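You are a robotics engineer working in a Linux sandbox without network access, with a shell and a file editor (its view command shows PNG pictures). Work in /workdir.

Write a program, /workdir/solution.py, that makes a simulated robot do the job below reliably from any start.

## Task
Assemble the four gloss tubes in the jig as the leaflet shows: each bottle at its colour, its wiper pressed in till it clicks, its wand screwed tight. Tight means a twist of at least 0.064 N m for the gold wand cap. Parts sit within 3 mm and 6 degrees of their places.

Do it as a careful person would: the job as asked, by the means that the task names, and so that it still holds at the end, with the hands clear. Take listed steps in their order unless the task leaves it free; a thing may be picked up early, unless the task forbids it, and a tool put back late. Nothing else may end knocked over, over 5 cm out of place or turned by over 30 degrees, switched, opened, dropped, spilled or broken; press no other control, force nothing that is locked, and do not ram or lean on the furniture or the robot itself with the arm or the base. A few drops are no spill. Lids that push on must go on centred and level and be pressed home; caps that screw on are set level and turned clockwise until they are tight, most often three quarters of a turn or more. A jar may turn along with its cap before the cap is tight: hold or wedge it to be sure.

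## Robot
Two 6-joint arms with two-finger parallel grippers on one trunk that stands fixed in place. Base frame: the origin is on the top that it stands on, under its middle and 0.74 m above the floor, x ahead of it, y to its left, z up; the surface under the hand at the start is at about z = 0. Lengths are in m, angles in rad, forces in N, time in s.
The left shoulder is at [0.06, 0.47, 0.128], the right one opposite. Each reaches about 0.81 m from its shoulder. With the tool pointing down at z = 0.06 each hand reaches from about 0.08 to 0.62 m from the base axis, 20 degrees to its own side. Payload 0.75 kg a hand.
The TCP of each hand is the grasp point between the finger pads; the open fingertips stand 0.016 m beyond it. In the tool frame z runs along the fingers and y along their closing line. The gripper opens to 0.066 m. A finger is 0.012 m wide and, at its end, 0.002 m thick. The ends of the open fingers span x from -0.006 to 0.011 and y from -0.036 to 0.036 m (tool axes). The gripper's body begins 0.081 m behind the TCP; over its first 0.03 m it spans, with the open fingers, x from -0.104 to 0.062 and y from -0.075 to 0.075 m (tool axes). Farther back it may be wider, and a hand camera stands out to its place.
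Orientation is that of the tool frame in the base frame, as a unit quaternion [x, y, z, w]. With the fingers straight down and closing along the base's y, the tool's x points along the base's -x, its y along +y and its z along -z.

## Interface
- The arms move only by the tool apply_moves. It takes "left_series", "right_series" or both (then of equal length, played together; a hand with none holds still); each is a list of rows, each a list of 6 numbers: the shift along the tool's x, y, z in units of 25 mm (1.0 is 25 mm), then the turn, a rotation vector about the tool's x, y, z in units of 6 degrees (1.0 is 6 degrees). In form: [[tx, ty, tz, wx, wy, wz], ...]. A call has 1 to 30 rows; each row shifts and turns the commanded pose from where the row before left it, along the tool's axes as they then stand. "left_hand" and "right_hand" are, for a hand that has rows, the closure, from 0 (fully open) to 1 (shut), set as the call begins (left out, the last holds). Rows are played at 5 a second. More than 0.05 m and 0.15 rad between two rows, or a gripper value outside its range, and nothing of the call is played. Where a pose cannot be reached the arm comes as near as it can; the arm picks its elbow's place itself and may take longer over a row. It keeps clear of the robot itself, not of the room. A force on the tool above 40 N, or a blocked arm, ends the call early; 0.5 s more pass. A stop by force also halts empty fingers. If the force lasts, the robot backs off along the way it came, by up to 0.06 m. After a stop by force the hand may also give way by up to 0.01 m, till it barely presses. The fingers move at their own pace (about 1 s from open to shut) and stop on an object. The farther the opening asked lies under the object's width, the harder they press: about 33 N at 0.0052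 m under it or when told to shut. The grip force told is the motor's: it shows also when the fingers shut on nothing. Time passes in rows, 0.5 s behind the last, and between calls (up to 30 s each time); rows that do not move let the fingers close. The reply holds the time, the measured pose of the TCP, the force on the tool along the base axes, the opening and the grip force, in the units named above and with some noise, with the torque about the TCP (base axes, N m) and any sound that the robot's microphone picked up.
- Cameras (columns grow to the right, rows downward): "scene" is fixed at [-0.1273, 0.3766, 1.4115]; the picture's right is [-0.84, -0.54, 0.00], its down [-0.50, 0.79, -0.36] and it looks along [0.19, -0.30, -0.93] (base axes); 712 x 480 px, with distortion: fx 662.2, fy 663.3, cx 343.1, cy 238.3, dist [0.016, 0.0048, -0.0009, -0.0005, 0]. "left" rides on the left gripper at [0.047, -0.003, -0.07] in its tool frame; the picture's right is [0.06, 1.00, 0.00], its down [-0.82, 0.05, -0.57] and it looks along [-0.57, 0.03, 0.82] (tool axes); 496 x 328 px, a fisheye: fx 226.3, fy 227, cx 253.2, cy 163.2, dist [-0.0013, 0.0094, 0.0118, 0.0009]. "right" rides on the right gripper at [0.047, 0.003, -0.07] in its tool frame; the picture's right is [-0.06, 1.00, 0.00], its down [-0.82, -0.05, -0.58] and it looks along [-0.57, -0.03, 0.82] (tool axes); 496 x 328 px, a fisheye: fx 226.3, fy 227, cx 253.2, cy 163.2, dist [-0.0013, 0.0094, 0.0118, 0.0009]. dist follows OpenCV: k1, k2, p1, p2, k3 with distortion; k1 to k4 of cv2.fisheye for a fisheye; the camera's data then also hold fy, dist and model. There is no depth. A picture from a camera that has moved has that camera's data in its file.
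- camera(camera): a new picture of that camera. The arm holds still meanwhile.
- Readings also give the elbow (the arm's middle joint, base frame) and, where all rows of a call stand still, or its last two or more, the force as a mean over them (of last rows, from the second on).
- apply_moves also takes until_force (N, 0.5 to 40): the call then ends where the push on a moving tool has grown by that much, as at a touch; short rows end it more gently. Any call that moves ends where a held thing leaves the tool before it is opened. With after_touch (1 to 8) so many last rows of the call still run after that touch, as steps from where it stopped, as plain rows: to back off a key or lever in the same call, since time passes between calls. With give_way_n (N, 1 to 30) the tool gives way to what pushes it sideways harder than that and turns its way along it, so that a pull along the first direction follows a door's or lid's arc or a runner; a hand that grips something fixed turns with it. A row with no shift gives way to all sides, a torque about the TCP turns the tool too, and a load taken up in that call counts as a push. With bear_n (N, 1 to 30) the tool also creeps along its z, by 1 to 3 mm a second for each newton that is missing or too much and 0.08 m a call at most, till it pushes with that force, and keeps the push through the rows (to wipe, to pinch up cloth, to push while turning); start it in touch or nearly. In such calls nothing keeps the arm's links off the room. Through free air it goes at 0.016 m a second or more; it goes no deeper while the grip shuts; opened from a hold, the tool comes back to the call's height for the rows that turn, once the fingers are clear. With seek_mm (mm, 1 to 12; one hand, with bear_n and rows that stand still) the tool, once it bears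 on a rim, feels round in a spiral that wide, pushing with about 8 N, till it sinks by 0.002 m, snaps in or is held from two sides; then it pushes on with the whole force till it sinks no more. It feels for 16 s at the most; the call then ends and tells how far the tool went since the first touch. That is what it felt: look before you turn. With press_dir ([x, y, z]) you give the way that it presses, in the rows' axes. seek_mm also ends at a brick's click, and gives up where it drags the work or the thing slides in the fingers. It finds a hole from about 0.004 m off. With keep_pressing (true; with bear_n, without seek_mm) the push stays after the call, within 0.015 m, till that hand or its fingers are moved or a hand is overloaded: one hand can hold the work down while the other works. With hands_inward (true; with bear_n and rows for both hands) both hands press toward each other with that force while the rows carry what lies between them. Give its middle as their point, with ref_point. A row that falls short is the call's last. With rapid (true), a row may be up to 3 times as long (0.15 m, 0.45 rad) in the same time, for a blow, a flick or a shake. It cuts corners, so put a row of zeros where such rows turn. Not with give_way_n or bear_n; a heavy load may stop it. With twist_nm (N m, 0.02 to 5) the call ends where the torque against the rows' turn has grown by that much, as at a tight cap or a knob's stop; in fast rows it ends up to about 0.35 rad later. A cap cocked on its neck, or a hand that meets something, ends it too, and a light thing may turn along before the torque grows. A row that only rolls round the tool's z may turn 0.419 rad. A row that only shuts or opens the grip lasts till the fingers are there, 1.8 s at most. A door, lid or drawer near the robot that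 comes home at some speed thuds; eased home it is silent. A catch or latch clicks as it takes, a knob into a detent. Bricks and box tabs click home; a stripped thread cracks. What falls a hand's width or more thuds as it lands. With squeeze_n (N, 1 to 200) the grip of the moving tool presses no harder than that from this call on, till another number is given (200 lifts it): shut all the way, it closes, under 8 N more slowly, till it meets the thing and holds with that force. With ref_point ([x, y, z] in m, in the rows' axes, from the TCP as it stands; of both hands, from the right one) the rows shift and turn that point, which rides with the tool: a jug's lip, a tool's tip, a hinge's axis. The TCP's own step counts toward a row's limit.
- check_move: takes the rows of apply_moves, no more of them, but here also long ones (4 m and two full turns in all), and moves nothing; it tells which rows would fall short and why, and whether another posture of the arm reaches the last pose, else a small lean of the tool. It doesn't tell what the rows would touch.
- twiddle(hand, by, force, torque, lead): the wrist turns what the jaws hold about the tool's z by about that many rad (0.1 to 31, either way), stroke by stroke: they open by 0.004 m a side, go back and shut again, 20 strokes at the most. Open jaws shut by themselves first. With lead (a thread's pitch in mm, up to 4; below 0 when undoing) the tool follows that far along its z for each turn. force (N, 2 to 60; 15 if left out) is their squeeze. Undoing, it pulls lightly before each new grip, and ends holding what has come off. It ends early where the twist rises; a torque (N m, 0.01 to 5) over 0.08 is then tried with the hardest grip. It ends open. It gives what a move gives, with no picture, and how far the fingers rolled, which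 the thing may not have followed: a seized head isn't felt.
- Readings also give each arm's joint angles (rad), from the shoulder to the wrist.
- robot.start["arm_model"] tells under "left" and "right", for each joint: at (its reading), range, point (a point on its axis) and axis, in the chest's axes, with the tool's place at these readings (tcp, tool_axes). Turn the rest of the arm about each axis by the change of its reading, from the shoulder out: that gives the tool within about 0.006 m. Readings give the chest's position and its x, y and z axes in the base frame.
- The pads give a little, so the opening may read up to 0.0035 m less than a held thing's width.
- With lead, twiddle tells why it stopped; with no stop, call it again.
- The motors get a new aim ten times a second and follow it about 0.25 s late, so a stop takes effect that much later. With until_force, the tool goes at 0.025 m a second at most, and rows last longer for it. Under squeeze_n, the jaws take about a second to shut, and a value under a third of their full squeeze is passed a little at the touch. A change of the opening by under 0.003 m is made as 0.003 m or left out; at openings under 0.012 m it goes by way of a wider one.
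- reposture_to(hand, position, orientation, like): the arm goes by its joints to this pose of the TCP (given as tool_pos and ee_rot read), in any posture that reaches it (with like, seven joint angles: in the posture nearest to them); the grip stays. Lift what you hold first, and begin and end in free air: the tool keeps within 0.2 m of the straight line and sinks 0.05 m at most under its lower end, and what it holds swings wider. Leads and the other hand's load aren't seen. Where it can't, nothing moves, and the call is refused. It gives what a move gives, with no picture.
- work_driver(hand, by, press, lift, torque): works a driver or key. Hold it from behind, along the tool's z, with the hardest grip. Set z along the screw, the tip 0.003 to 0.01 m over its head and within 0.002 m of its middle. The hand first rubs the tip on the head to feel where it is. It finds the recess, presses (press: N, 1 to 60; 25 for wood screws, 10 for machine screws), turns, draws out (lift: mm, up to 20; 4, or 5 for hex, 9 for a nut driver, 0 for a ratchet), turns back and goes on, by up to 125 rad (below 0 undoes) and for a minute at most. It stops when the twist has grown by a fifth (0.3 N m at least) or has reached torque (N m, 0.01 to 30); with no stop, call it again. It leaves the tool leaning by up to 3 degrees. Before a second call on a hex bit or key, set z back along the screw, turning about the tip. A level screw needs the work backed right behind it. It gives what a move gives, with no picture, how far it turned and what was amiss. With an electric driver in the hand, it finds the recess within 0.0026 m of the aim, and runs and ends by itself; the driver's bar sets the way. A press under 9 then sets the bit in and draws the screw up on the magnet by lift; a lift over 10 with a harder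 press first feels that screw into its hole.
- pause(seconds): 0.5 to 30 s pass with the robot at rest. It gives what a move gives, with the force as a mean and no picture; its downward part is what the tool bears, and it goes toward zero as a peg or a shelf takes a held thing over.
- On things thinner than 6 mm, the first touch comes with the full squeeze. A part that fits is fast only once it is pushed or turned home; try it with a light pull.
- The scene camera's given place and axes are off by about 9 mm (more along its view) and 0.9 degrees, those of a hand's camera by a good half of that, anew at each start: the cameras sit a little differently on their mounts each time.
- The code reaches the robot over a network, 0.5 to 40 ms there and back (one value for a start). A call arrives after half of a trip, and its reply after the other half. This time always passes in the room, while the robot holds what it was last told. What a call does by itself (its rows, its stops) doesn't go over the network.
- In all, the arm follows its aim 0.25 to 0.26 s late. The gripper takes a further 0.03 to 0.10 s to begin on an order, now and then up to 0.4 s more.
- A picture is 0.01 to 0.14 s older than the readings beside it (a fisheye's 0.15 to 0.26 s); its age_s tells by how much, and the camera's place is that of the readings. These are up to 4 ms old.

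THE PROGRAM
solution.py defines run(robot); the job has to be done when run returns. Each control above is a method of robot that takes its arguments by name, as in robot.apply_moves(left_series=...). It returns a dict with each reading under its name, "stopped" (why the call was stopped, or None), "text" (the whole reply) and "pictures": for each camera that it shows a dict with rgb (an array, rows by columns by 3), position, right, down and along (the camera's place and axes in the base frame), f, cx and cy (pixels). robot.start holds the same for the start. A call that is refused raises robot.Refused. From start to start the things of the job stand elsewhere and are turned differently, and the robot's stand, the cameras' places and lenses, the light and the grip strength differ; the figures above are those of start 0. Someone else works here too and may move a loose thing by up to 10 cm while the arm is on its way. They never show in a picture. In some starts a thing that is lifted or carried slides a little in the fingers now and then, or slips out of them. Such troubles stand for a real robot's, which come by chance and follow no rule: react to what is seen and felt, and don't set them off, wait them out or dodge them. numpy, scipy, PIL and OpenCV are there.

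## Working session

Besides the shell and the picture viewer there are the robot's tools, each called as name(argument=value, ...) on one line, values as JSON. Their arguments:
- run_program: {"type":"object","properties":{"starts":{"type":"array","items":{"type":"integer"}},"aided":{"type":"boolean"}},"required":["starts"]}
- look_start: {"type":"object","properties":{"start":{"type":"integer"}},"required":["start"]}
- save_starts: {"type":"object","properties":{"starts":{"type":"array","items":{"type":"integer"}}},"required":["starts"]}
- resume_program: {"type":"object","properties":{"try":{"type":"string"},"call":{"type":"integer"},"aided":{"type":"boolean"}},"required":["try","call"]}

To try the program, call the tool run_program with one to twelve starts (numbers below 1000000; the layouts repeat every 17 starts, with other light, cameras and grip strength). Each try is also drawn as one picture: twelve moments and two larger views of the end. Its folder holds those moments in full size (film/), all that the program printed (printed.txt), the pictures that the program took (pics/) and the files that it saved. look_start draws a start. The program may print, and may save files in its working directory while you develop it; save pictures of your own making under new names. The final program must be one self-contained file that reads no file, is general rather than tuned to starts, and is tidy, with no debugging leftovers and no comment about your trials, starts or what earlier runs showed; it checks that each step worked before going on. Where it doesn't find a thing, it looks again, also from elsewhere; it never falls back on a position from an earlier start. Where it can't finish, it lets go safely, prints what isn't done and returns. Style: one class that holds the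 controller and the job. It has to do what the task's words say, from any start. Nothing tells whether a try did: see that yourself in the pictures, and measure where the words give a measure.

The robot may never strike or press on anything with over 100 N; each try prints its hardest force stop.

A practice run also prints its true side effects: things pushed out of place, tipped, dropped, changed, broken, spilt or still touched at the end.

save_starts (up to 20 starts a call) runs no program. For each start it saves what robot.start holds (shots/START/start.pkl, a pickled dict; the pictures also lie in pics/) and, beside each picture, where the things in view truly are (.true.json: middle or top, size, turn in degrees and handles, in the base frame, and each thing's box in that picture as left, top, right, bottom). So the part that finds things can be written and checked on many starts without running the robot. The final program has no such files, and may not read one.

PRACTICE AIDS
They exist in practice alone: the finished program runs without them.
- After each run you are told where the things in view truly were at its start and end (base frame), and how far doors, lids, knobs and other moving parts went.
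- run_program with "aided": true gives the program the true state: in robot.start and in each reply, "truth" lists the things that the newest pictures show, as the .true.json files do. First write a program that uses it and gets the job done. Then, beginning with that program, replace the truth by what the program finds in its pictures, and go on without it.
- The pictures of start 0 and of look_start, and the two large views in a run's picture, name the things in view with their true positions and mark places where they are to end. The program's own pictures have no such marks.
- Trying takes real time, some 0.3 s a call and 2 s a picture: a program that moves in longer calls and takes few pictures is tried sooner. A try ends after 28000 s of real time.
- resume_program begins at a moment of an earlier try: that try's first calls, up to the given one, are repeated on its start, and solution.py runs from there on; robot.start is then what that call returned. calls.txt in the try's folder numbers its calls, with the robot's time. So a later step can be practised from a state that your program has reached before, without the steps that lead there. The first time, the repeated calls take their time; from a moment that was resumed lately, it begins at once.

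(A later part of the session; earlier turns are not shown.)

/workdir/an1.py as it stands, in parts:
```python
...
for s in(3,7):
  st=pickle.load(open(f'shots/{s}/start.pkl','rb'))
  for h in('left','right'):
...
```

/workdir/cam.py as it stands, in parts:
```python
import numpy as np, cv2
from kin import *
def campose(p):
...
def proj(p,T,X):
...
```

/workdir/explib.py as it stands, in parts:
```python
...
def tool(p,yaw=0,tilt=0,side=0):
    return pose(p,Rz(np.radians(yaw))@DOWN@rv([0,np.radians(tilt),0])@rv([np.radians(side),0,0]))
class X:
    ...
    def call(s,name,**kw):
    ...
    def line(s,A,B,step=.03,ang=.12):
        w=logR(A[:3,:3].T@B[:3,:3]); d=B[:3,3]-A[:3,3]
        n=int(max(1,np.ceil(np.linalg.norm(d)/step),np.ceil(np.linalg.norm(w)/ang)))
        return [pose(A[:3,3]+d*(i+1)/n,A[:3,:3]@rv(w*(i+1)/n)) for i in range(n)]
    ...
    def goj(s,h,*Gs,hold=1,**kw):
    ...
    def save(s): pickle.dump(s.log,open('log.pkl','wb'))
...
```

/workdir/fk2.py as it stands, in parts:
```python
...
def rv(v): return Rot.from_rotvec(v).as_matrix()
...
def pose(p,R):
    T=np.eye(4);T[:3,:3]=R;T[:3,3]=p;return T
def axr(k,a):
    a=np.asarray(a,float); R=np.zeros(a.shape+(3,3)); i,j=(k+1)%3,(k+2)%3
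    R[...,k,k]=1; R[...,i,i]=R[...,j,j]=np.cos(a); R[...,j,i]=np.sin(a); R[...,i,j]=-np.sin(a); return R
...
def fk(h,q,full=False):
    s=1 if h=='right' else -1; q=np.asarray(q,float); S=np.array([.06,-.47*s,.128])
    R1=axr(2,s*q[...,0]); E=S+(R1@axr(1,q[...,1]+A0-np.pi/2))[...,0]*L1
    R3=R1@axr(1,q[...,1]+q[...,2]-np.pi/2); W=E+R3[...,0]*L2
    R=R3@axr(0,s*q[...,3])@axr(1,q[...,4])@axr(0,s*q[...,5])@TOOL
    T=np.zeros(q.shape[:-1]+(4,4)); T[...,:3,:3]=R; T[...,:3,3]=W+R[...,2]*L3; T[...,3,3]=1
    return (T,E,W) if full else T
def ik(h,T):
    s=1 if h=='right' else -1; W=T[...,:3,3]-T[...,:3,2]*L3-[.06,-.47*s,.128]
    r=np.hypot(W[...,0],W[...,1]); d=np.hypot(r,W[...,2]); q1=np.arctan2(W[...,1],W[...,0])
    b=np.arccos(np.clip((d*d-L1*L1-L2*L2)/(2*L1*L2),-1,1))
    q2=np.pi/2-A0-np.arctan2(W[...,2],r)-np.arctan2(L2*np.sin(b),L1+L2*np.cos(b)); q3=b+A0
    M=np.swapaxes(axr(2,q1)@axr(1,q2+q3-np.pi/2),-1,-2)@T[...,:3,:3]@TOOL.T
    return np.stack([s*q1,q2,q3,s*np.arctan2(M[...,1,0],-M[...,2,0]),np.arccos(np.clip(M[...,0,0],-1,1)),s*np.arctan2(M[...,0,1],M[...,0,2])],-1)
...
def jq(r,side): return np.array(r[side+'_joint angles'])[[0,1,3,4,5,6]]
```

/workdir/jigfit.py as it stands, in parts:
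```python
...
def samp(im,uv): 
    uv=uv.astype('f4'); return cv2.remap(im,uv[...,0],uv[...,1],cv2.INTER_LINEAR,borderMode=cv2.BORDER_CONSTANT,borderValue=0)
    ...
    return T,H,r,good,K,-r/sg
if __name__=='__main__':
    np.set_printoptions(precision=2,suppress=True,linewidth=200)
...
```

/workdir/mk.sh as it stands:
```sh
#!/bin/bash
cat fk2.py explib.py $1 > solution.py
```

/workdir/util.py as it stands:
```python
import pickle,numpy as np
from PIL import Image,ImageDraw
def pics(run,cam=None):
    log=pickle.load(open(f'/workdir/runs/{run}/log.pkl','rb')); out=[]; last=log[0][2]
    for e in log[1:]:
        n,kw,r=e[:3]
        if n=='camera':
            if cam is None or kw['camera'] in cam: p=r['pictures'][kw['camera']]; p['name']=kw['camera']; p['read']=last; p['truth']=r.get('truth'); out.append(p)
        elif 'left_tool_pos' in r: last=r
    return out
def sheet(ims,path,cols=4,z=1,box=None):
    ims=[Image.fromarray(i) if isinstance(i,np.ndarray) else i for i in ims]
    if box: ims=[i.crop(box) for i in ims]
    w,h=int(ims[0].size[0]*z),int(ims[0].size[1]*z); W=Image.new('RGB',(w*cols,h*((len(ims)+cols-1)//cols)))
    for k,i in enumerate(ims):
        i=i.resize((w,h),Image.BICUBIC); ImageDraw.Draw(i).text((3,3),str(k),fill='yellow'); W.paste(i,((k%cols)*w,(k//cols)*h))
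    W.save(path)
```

View /workdir/viz/a.png

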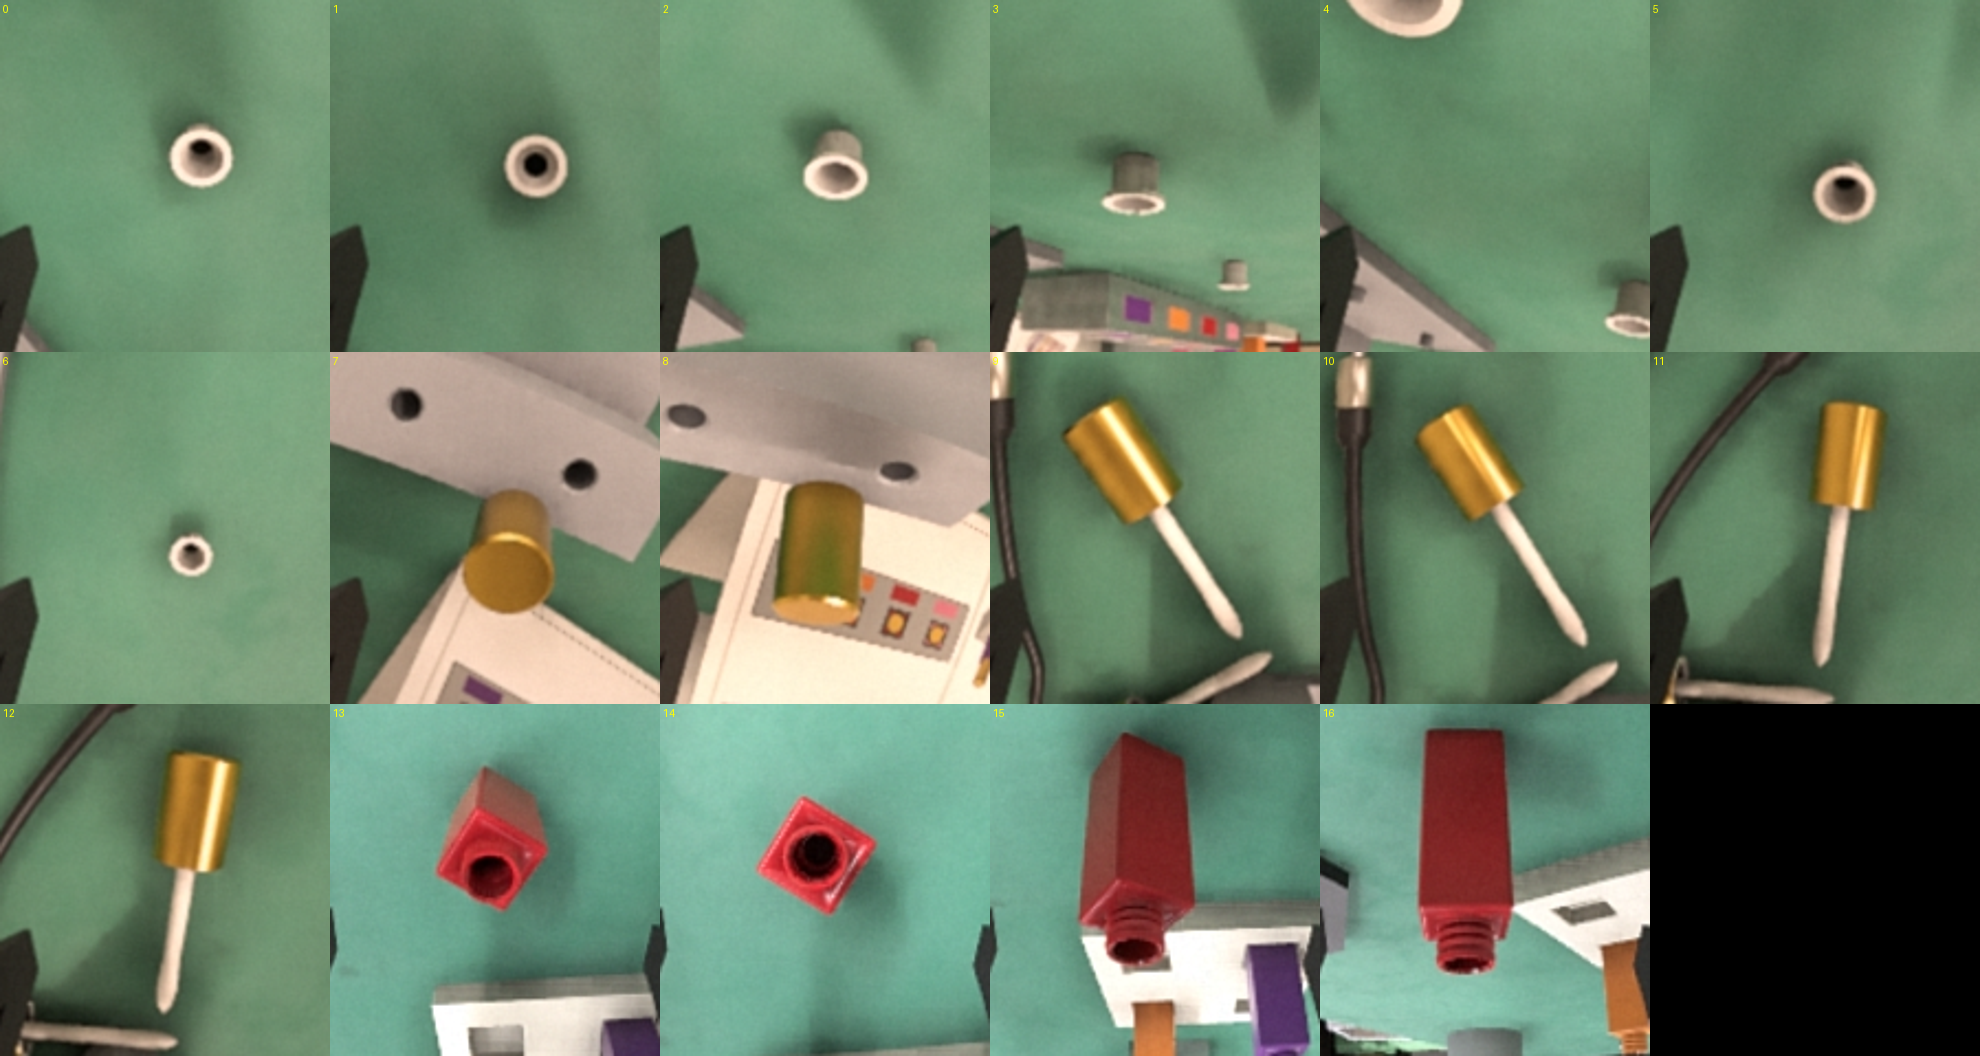

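View /workdir/viz/b.png

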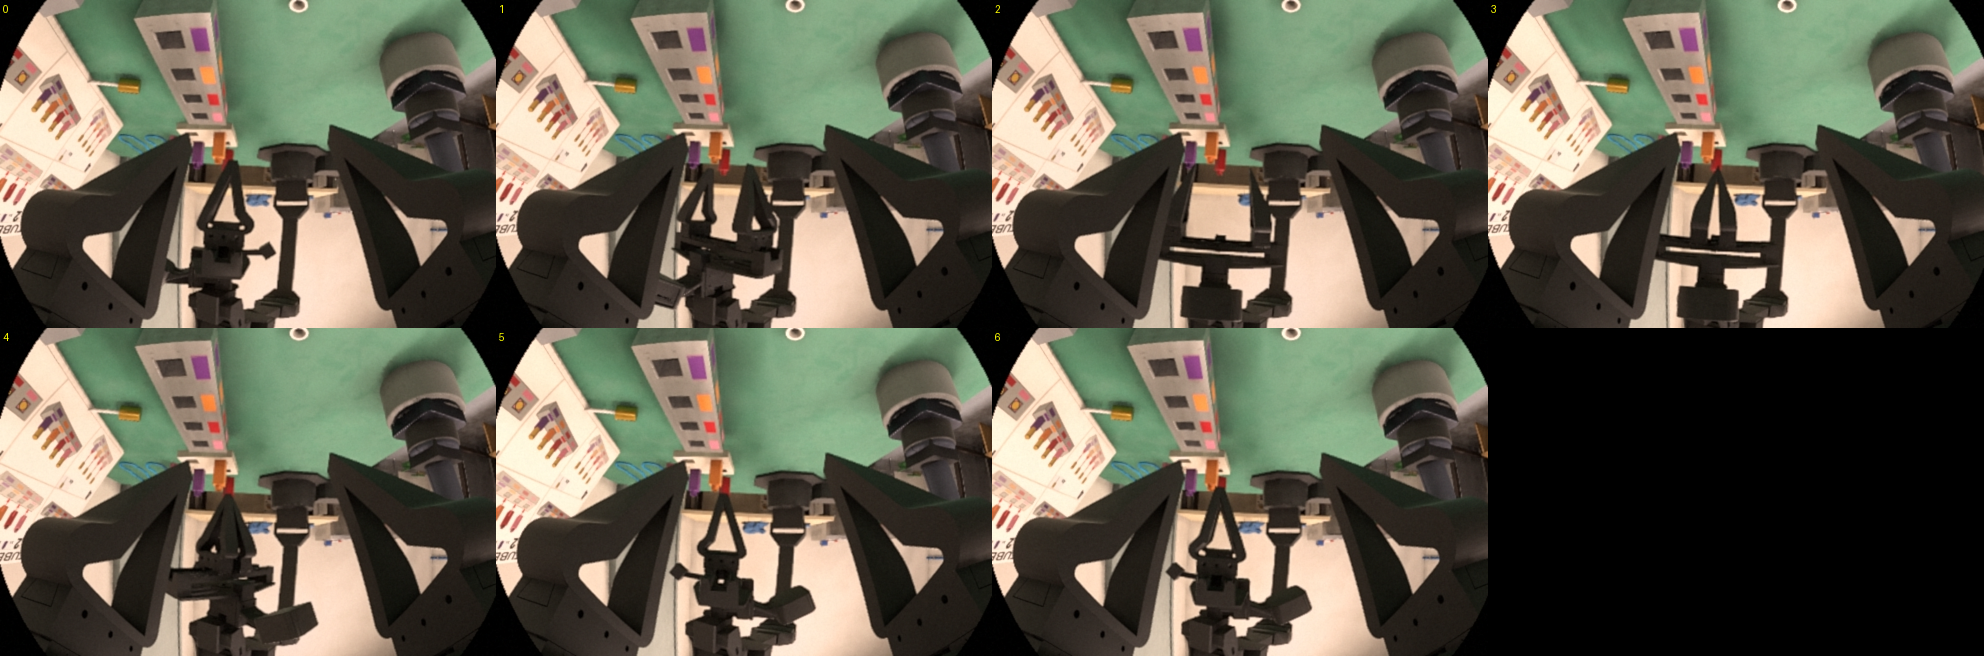

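```bash
cd /workdir; python3 - <<'E'
from util import *
P=pics('004_start3',('left','right'))
g=lambda a:(255*(a/255.)**.6).astype('u1')
sheet([g(P[i]['rgb']) for i in(-7,-4,-2)],'viz/b.png',3,4,(160,150,320,328))
sheet([g(P[i]['rgb']) for i in(17,19,21,22)],'viz/a.png',2,3,(90,100,410,328))
E
```

```text
(no output)
```

View /workdir/viz/a.png

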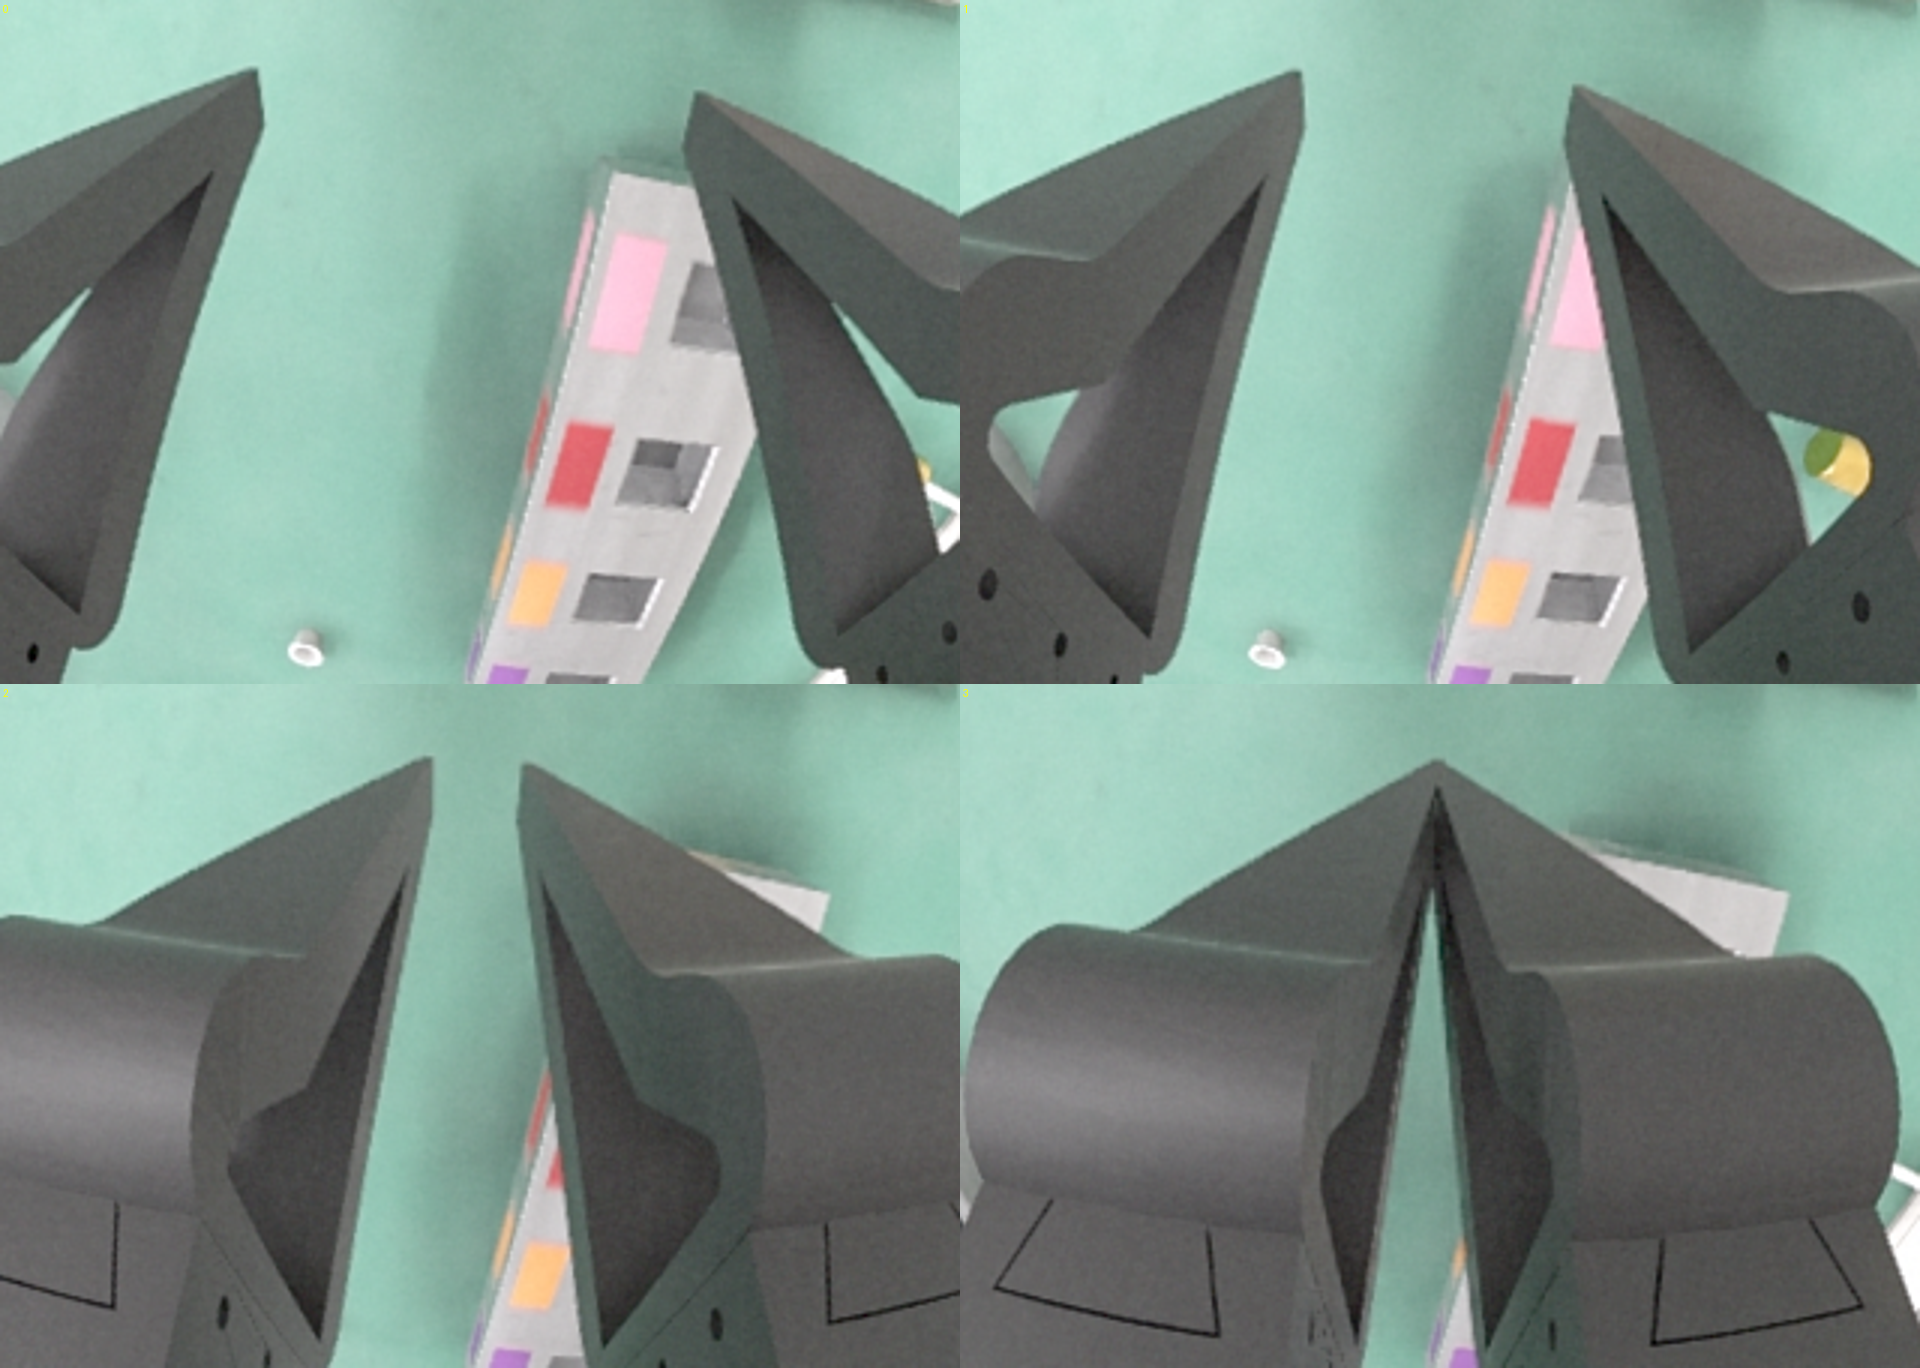

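View /workdir/viz/b.png

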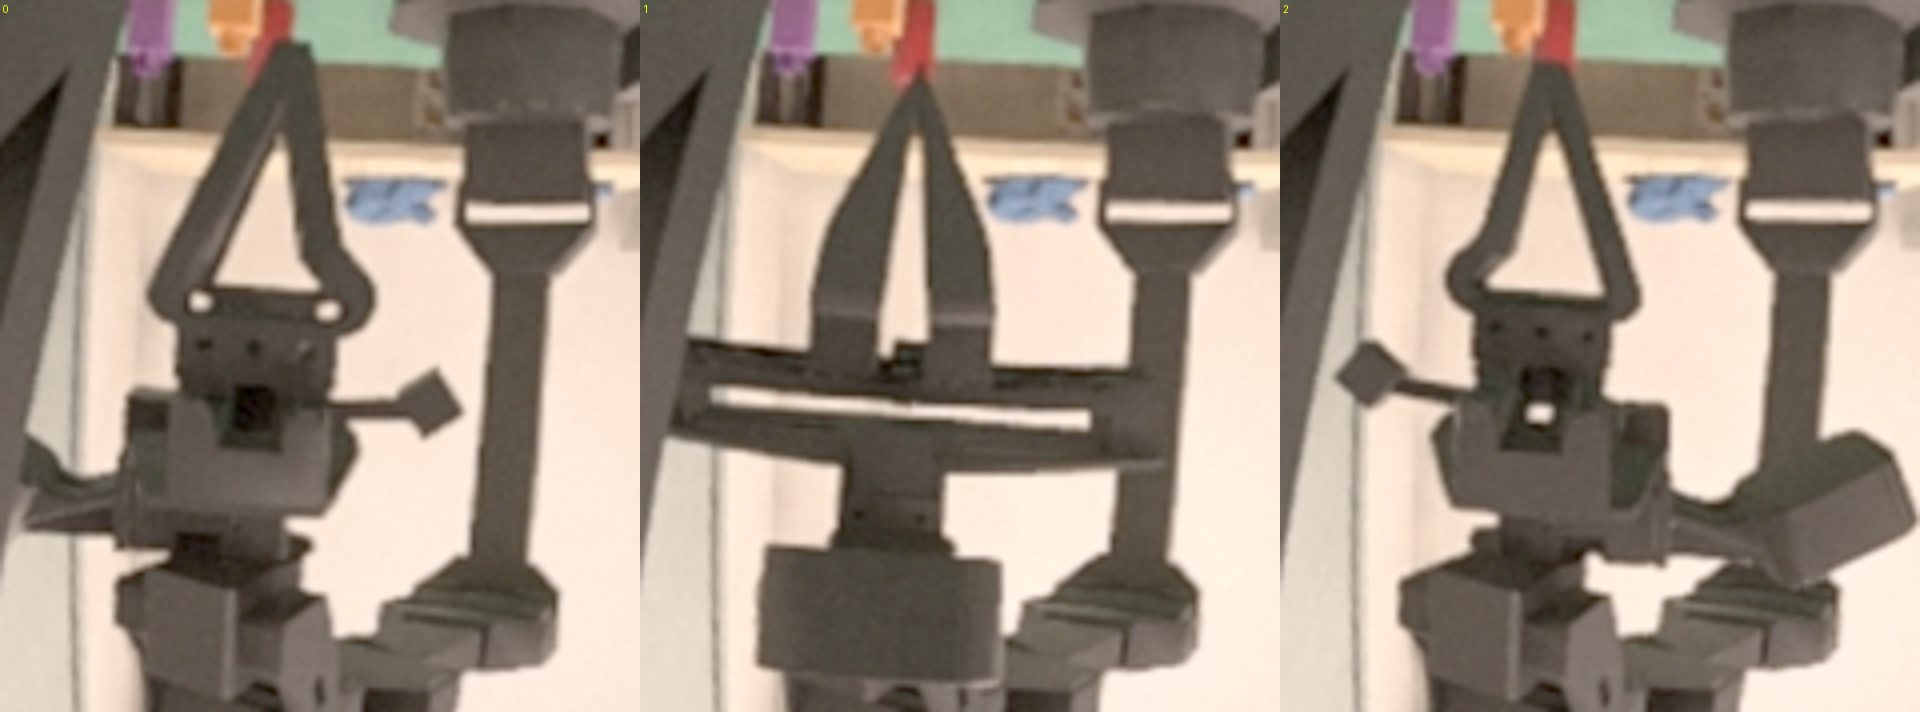

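```bash
cd /workdir; sed -i 's/from kin import/from fk2 import/' cam.py; cat > fingerfit.py <<'E'
from util import *
from cam import *
import cv2
from jigfit import samp
from scipy.optimize import least_squares
np.set_printoptions(precision=2,suppress=True,linewidth=200)
M0={'left':pose([.0475,-.0029,-.0703],rv([-.48971,-.46059,1.45974])),'right':pose([.0475,.0029,-.0703],rv([-.46884,-.4975,1.57463]))}
P=pics('004_start3',('left','right'))
V=[]
for p in P[17:31]: V.append((p,p['read'][p['name']+'_grip_width'],(3,p['name'])))
for s in range(17):
    st=pickle.load(open(f'shots/{s}/start.pkl','rb'))
    for h in('left','right'): V.append((st['pictures'][h],st[h+'_grip_width'],(s,h)))
keys=sorted(set(v[2] for v in V))
def segs(g):
    g=g*1e-3; zt=.016
    return [([g[0],g[1],zt],[g[2],g[3],zt],5),([g[2],g[3],zt],[g[4],g[5],-.04],16),([g[6],g[7],zt],[g[8],g[9],-.012],12)]
def pts(g,w):
    Ps=[];Ds=[]
    for sg in(-1,1):
        for k,(a,b,n) in enumerate(segs(g)):
            a=np.array(a);b=np.array(b); t=np.linspace(.2,.8,n) if k==0 else np.linspace(.06,.95,n)
            Ps.append((a+t[:,None]*(b-a)+[0,w/2,0])*[1,sg,1]); Ds.append(np.tile((b-a)/np.linalg.norm(b-a)*[1,sg,1]*(sg if k<2 else -sg),(n,1)))
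    return np.vstack(Ps),np.vstack(Ds)
def cam(h,v): return pose(M0[h][:3,3]+v[:3]*1e-3,rv(np.radians(v[3:]))@M0[h][:3,:3])
def meas(p,T,X,D,R):
    im=p.setdefault('g',cv2.GaussianBlur(p['rgb'].astype('f4').mean(2),(0,0),.7))
    u=proj(p,T,X); t=proj(p,T,X+D*1e-3)-u; t/=np.linalg.norm(t,axis=1)[:,None]; n=t[:,::-1]*[1,-1]
    s=np.arange(-R-1,R+1.01,.25); G=u[:,None]+s[None,:,None]*n[:,None]
    c=sum(samp(im,G+k*t[:,None]) for k in(-1,0,1))/3
    g=(np.sqrt(c[:,4:]+5)-np.sqrt(c[:,:-4]+5))*SG; s=s[2:-2]
    i=np.argmax(g,1); k=np.arange(len(i)); g2=(c[:,4:]-c[:,:-4])*SG
    w=np.clip(g2-.5*g2[k,i][:,None],0,None)*(np.abs(s[None]-s[i][:,None])<2); d=(w*s).sum(1)/(w.sum(1)+1e-9)
    return u+n*d[:,None],n,(g2[k,i]>5)&(i>0)&(i<len(s)-1)&(u[:,1]<322)
SG=-1
if __name__=='__main__':
    z=lambda a:np.array(a)/3+[90,100]-.5
    # initial guess from clicked corners
    cl=[(17,[(257,69),(264,125),(697,92),(684,147)]),(19,[(340,71),(345,125),(617,86),(605,142)]),(21,[(431,74),(432,130),(524,79),(518,138)])]
    def f(x):
        r=[]
        for i,uv in cl:
            w=P[i]['read']['left_grip_width']/2; T=cam('left',np.r_[x[:3],0,0,0]); X=np.array([[9,-w*1e3-x[3],16],[x[4],-w*1e3-x[3],16],[9,w*1e3+x[3],16],[x[4],w*1e3+x[3],16]])*1e-3
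            r.append((proj(P[i],T,X)-z(uv)).ravel())
        return np.concatenate(r)
    s=least_squares(f,np.zeros(5)); print(s.x,np.abs(s.fun).max()); c0=np.r_[s.x[:3],0,0,0]; T=cam('left',c0)
    def ed(x,cl,z0,a):
        r=[]
        for i,sg,uv in cl:
            w=P[i]['read']['left_grip_width']/2; L=(np.array(a)+np.linspace(0,1.4,600)[:,None]*(np.array([x[0],x[1],z0])-a))*1e-3+[0,w,0]
            r.append(np.linalg.norm(proj(P[i],T,L*[1,sg,1])-z(uv),axis=1).min())
        return r
    s1=least_squares(ed,[-18,6],args=([(17,-1,(123,610)),(17,1,(795,630)),(19,-1,(215,650)),(19,1,(697,660)),(21,-1,(345,620)),(21,1,(583,650))],-40,[s.x[4],s.x[3],16]),diff_step=.01); print(s1.x,s1.fun)
    s2=least_squares(ed,[14,14],args=([(17,-1,(0,165)),(17,1,(960,217)),(19,-1,(0,213)),(19,1,(925,280)),(21,-1,(103,238)),(21,1,(851,271)),(22,-1,(180,246)),(22,1,(770,268))],-12,[9,s.x[3]+1,16]),diff_step=.01); print(s2.x,s2.fun)
    g=np.r_[9,s.x[3],s.x[4],s.x[3],s1.x,9,s.x[3]+1,s2.x]
    C={k:np.zeros(6) for k in keys}
    def score(p,T,X,D):
        im=p.setdefault('b',np.sqrt(cv2.GaussianBlur(p['rgb'].astype('f4').mean(2),(0,0),1.5)+5))
        u=proj(p,T,X); t=proj(p,T,X+D*1e-3)-u; t/=np.linalg.norm(t,axis=1)[:,None]; n=t[:,::-1]*[1,-1]
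        return np.clip(SG*(samp(im,(u+2*n)[None])-samp(im,(u-2*n)[None])),-2,2).sum()
    X,D=pts(g,.066); sc=score(P[17],cam('left',c0),X,D); print(sc)
    if sc<0: SG=1
    rng=np.random.default_rng(0)
    for k in keys:
        p,w,_=[v for v in V if v[2]==k][0]; X,D=pts(g,w); c=np.zeros(3); sd=np.ones(3)*4
        for it in range(5):
            S=c+rng.normal(size=(300 if it==0 else 100,3))*sd; E=S[np.argsort([score(p,cam(k[1],np.r_[v,0,0,0]),X,D) for v in S])[-8:]]; c=E.mean(0); sd=E.std(0)+.2*sd
        C[k][:3]=c
    for R in(4,3,2,2):
        Ms=[meas(p,cam(k[1],C[k]),*pts(g,w),R) if w>.005 else None for p,w,k in V]
        def res(x):
            r=[]
            for (p,w,k),m in zip(V,Ms):
                if m is None: continue
                i=keys.index(k); r.append(((proj(p,cam(k[1],x[10+6*i:16+6*i]),pts(x[:10],w)[0])-m[0])*m[1]).sum(1)*m[2]/.4)
            return np.concatenate(r+[(x[10:].reshape(-1,6)/[3,3,3,.35,.35,.35]).ravel(),[(x[0]-x[6])/.1,(x[1]-x[3])/.1]])
        so=least_squares(res,np.r_[g,np.concatenate([C[k] for k in keys])],loss='soft_l1',max_nfev=8); g=so.x[:10]
        for i,k in enumerate(keys): C[k]=so.x[10+6*i:16+6*i]
        print(R,g,np.median(np.abs(so.fun))*.4,SG)
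    A=np.array([C[k] for k in keys]); print(A.mean(0),A.std(0),np.abs(A).max(0))
    for k in keys:
        if k[0] in(3,7): print(k,C[k])
    pickle.dump((g,C),open('finger.pkl','wb'))
E
time python3 fingerfit.py
```

```text
[ 4.11  2.21 -3.32  0.25 -0.64] 0.9294496960534673
[-21.99   5.92] [1.94 1.35 0.53 1.11 2.46 2.35]
[ 8.1  25.03] [5.49 6.9  4.78 3.95 1.56 2.51 6.94 3.45]
111.38654
4 [  8.86   0.42  -1.88   0.22 -21.94   5.65   8.38   0.84   9.9   24.87] 0.20229701826859917 -1
3 [ 17.37   0.17  -1.87  -0.08 -22.25   5.63   7.88   1.83  15.41   8.69] 0.08813223682829144 -1
2 [ 16.94   0.08  -1.8   -0.07 -22.15   5.59   8.01   1.75  14.36  11.63] 0.07589185336705938 -1
2 [  8.68   0.08  -1.54  -0.07 -21.95   5.64   8.25   1.79  13.95  13.67] 0.07335577596708491 -1
[-0.94  0.13  1.09 -0.05  0.01 -0.02] [3.74 2.95 4.63 0.37 0.31 0.5 ] [7.2  8.48 9.34 0.8  0.93 1.63]
(3, 'left') [ 4.05  1.   -3.19 -0.64 -0.4  -0.25]
(3, 'right') [ 5.81 -2.26 -5.95  0.13 -0.    0.15]
(7, 'left') [ 3.18  2.03 -3.33 -0.23  0.44 -0.05]
(7, 'right') [-0.55  1.94 -1.66  0.24 -0.03  0.28]
real	2m59.667s
user	3m3.372s
sys	0m0.836s
```

```bash
cd /workdir
python3 - <<'E'
import pickle,numpy as np
from fk2 import *
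from PIL import Image,ImageDraw
np.set_printoptions(precision=1,suppress=True,linewidth=200)
def grav(h,q):
    T,E,W=fk(h,q,True); s=1 if h=='right' else -1; S=np.array([.06,-.47*s,.128]); R1=axr(2,s*q[0]); R3=R1@axr(1,q[1]+q[2]-np.pi/2); R4=R3@axr(0,s*q[3])
    Ax=[np.array([0,0,s]),R1[:,1],R1[:,1],s*R3[:,0],R4[:,1],s*T[:3,2]]; P=[S,S,E,W,W,W]
    ms=[(.79,(S+2*E)/3,1),(.73,E*.35+W*.65,2),(.72,(T@[-.015,0,-.105,1])[:3],5)]
    return np.array([sum(Ax[j]@np.cross(c-P[j],[0,0,-9.81*m]) for m,c,k in ms if k>=j) for j in range(6)])
W=Image.new('RGB',(6*300,4*260),'white'); d=ImageDraw.Draw(W)
for row,(runs,h) in enumerate([(['003_start3','004_start3'],'left'),(['003_start3','004_start3'],'right'),(['003_start7'],'left'),(['003_start7'],'right')]):
  for run in runs:
    log=pickle.load(open(f'runs/{run}/log.pkl','rb')); prev=jq(log[0][2],h); 
    for n,kw,r,C in log[1:]:
        if n!='apply_moves' or h+'_series' not in kw: continue
        if 'out of reach' in r['text'] or r['stopped']:
            if run.startswith('003'): break
            continue
        rows=np.array(kw[h+'_series']); mv=[x for x in rows if np.abs(x).max()>1e-6]
        if not mv: continue
        B=C[h]@np.linalg.inv(pose(mv[-1][:3]*.025,rv(mv[-1][3:]*np.radians(6))))
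        qc=ik(h,C[h]); v=qc-ik(h,B); q=jq(r,h); e=(qc-q)*1e3; g=grav(h,q)
        for j in range(6):
            if abs(v[j])<.004: continue
            X=j*300+150+[ (q[1])*100,(g[1]-5.5)*35,(g[2]-2.5)*100,g[3]*200,g[4]*200,g[5]*1000][j]; Y=row*260+130-e[j]*3.5
            d.ellipse([X-2,Y-2,X+2,Y+2],fill='red' if v[j]>0 else 'blue')
  for j in range(6):
    for k in range(-3,4): d.line([j*300+5,row*260+130+35*k,j*300+295,row*260+130+35*k],fill='black' if k==0 else (210,210,210))
    d.line([j*300+150,row*260+15,j*300+150,row*260+245],fill='grey')
W.save('viz/a.png')
E
```

```text
(no output)
```

View /workdir/viz/a.png

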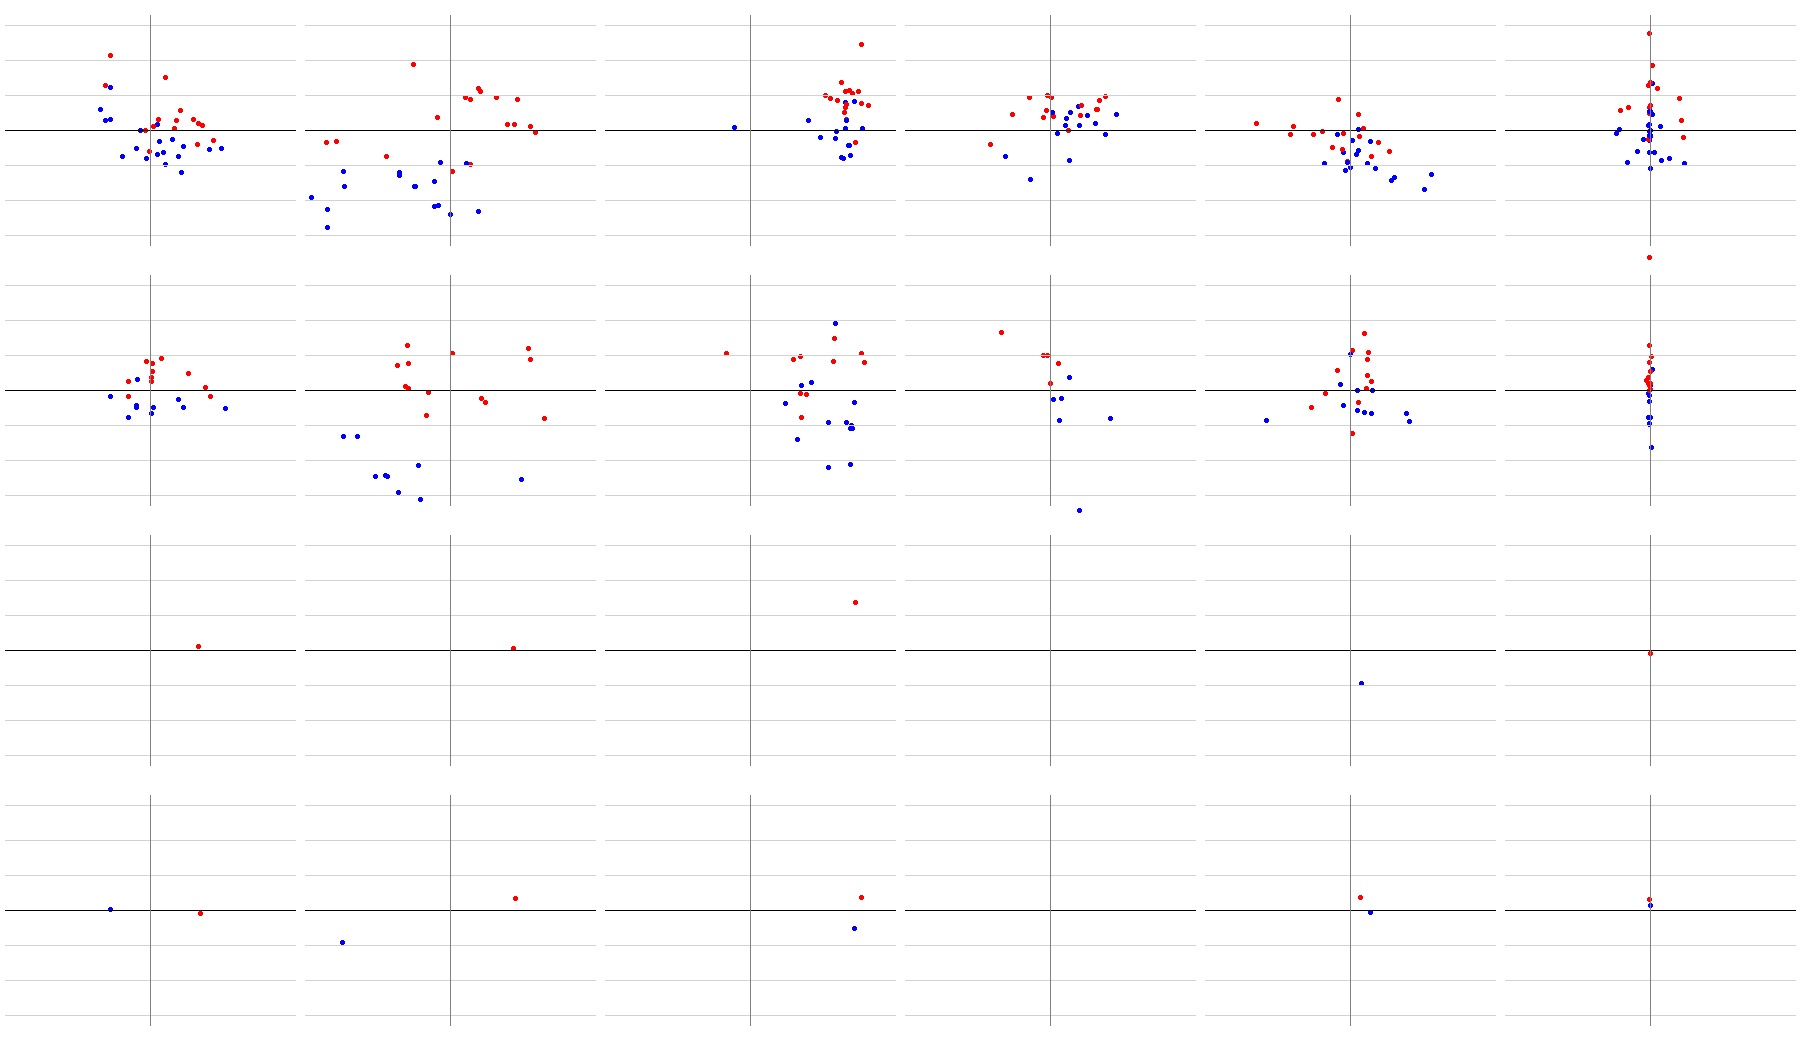

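```bash
cd /workdir; cat > e4.py <<'E'
def run(robot):
    x=X(robot)
    P={'left':tool([.27,.02,.17],0),'right':tool([.15,-.28,.12],60)}
    x.goj('right',P['right']); x.goj('left',P['left'])
    q={h:ik(h,P[h]) for h in P}
    def both(Q,hold=0):
        x.call('apply_moves',**{h+'_series':x.rows(h,[fk(h,q[h]+d) for d in Q+[Q[-1]]*hold]) for h in P})
    sg=np.array([1,1,1,1,-1,1.])
    a=0
    def step(d,n=1,hold=0):
        nonlocal a
        both([sg*(a+d*(i+1)/n) for i in range(n)],hold); a+=d
    step(-.06,4); step(0); step(0,1,5); step(.06,4); step(0); step(0,1,5)
    for i in range(4): step(.004)
    for i in range(14): step(-.004)
    step(0,1,10)
    for i in range(14): step(.004)
    step(0,1,10); step(-.012); step(0,1,10)
    step(-.04,1); step(0); step(.05,1); step(0); step(-.05,8); step(0); step(.05,8); step(0)
    for amp in(.03,.02):
        Q=[sg*(a+amp*(1-k/8)*(-1)**k) for k in range(8) for _ in range(2)]+[sg*a]
        both(Q); step(0); step(.03,2)
    x.save()
E
./mk.sh e4.py
```

```text
(no output)
```

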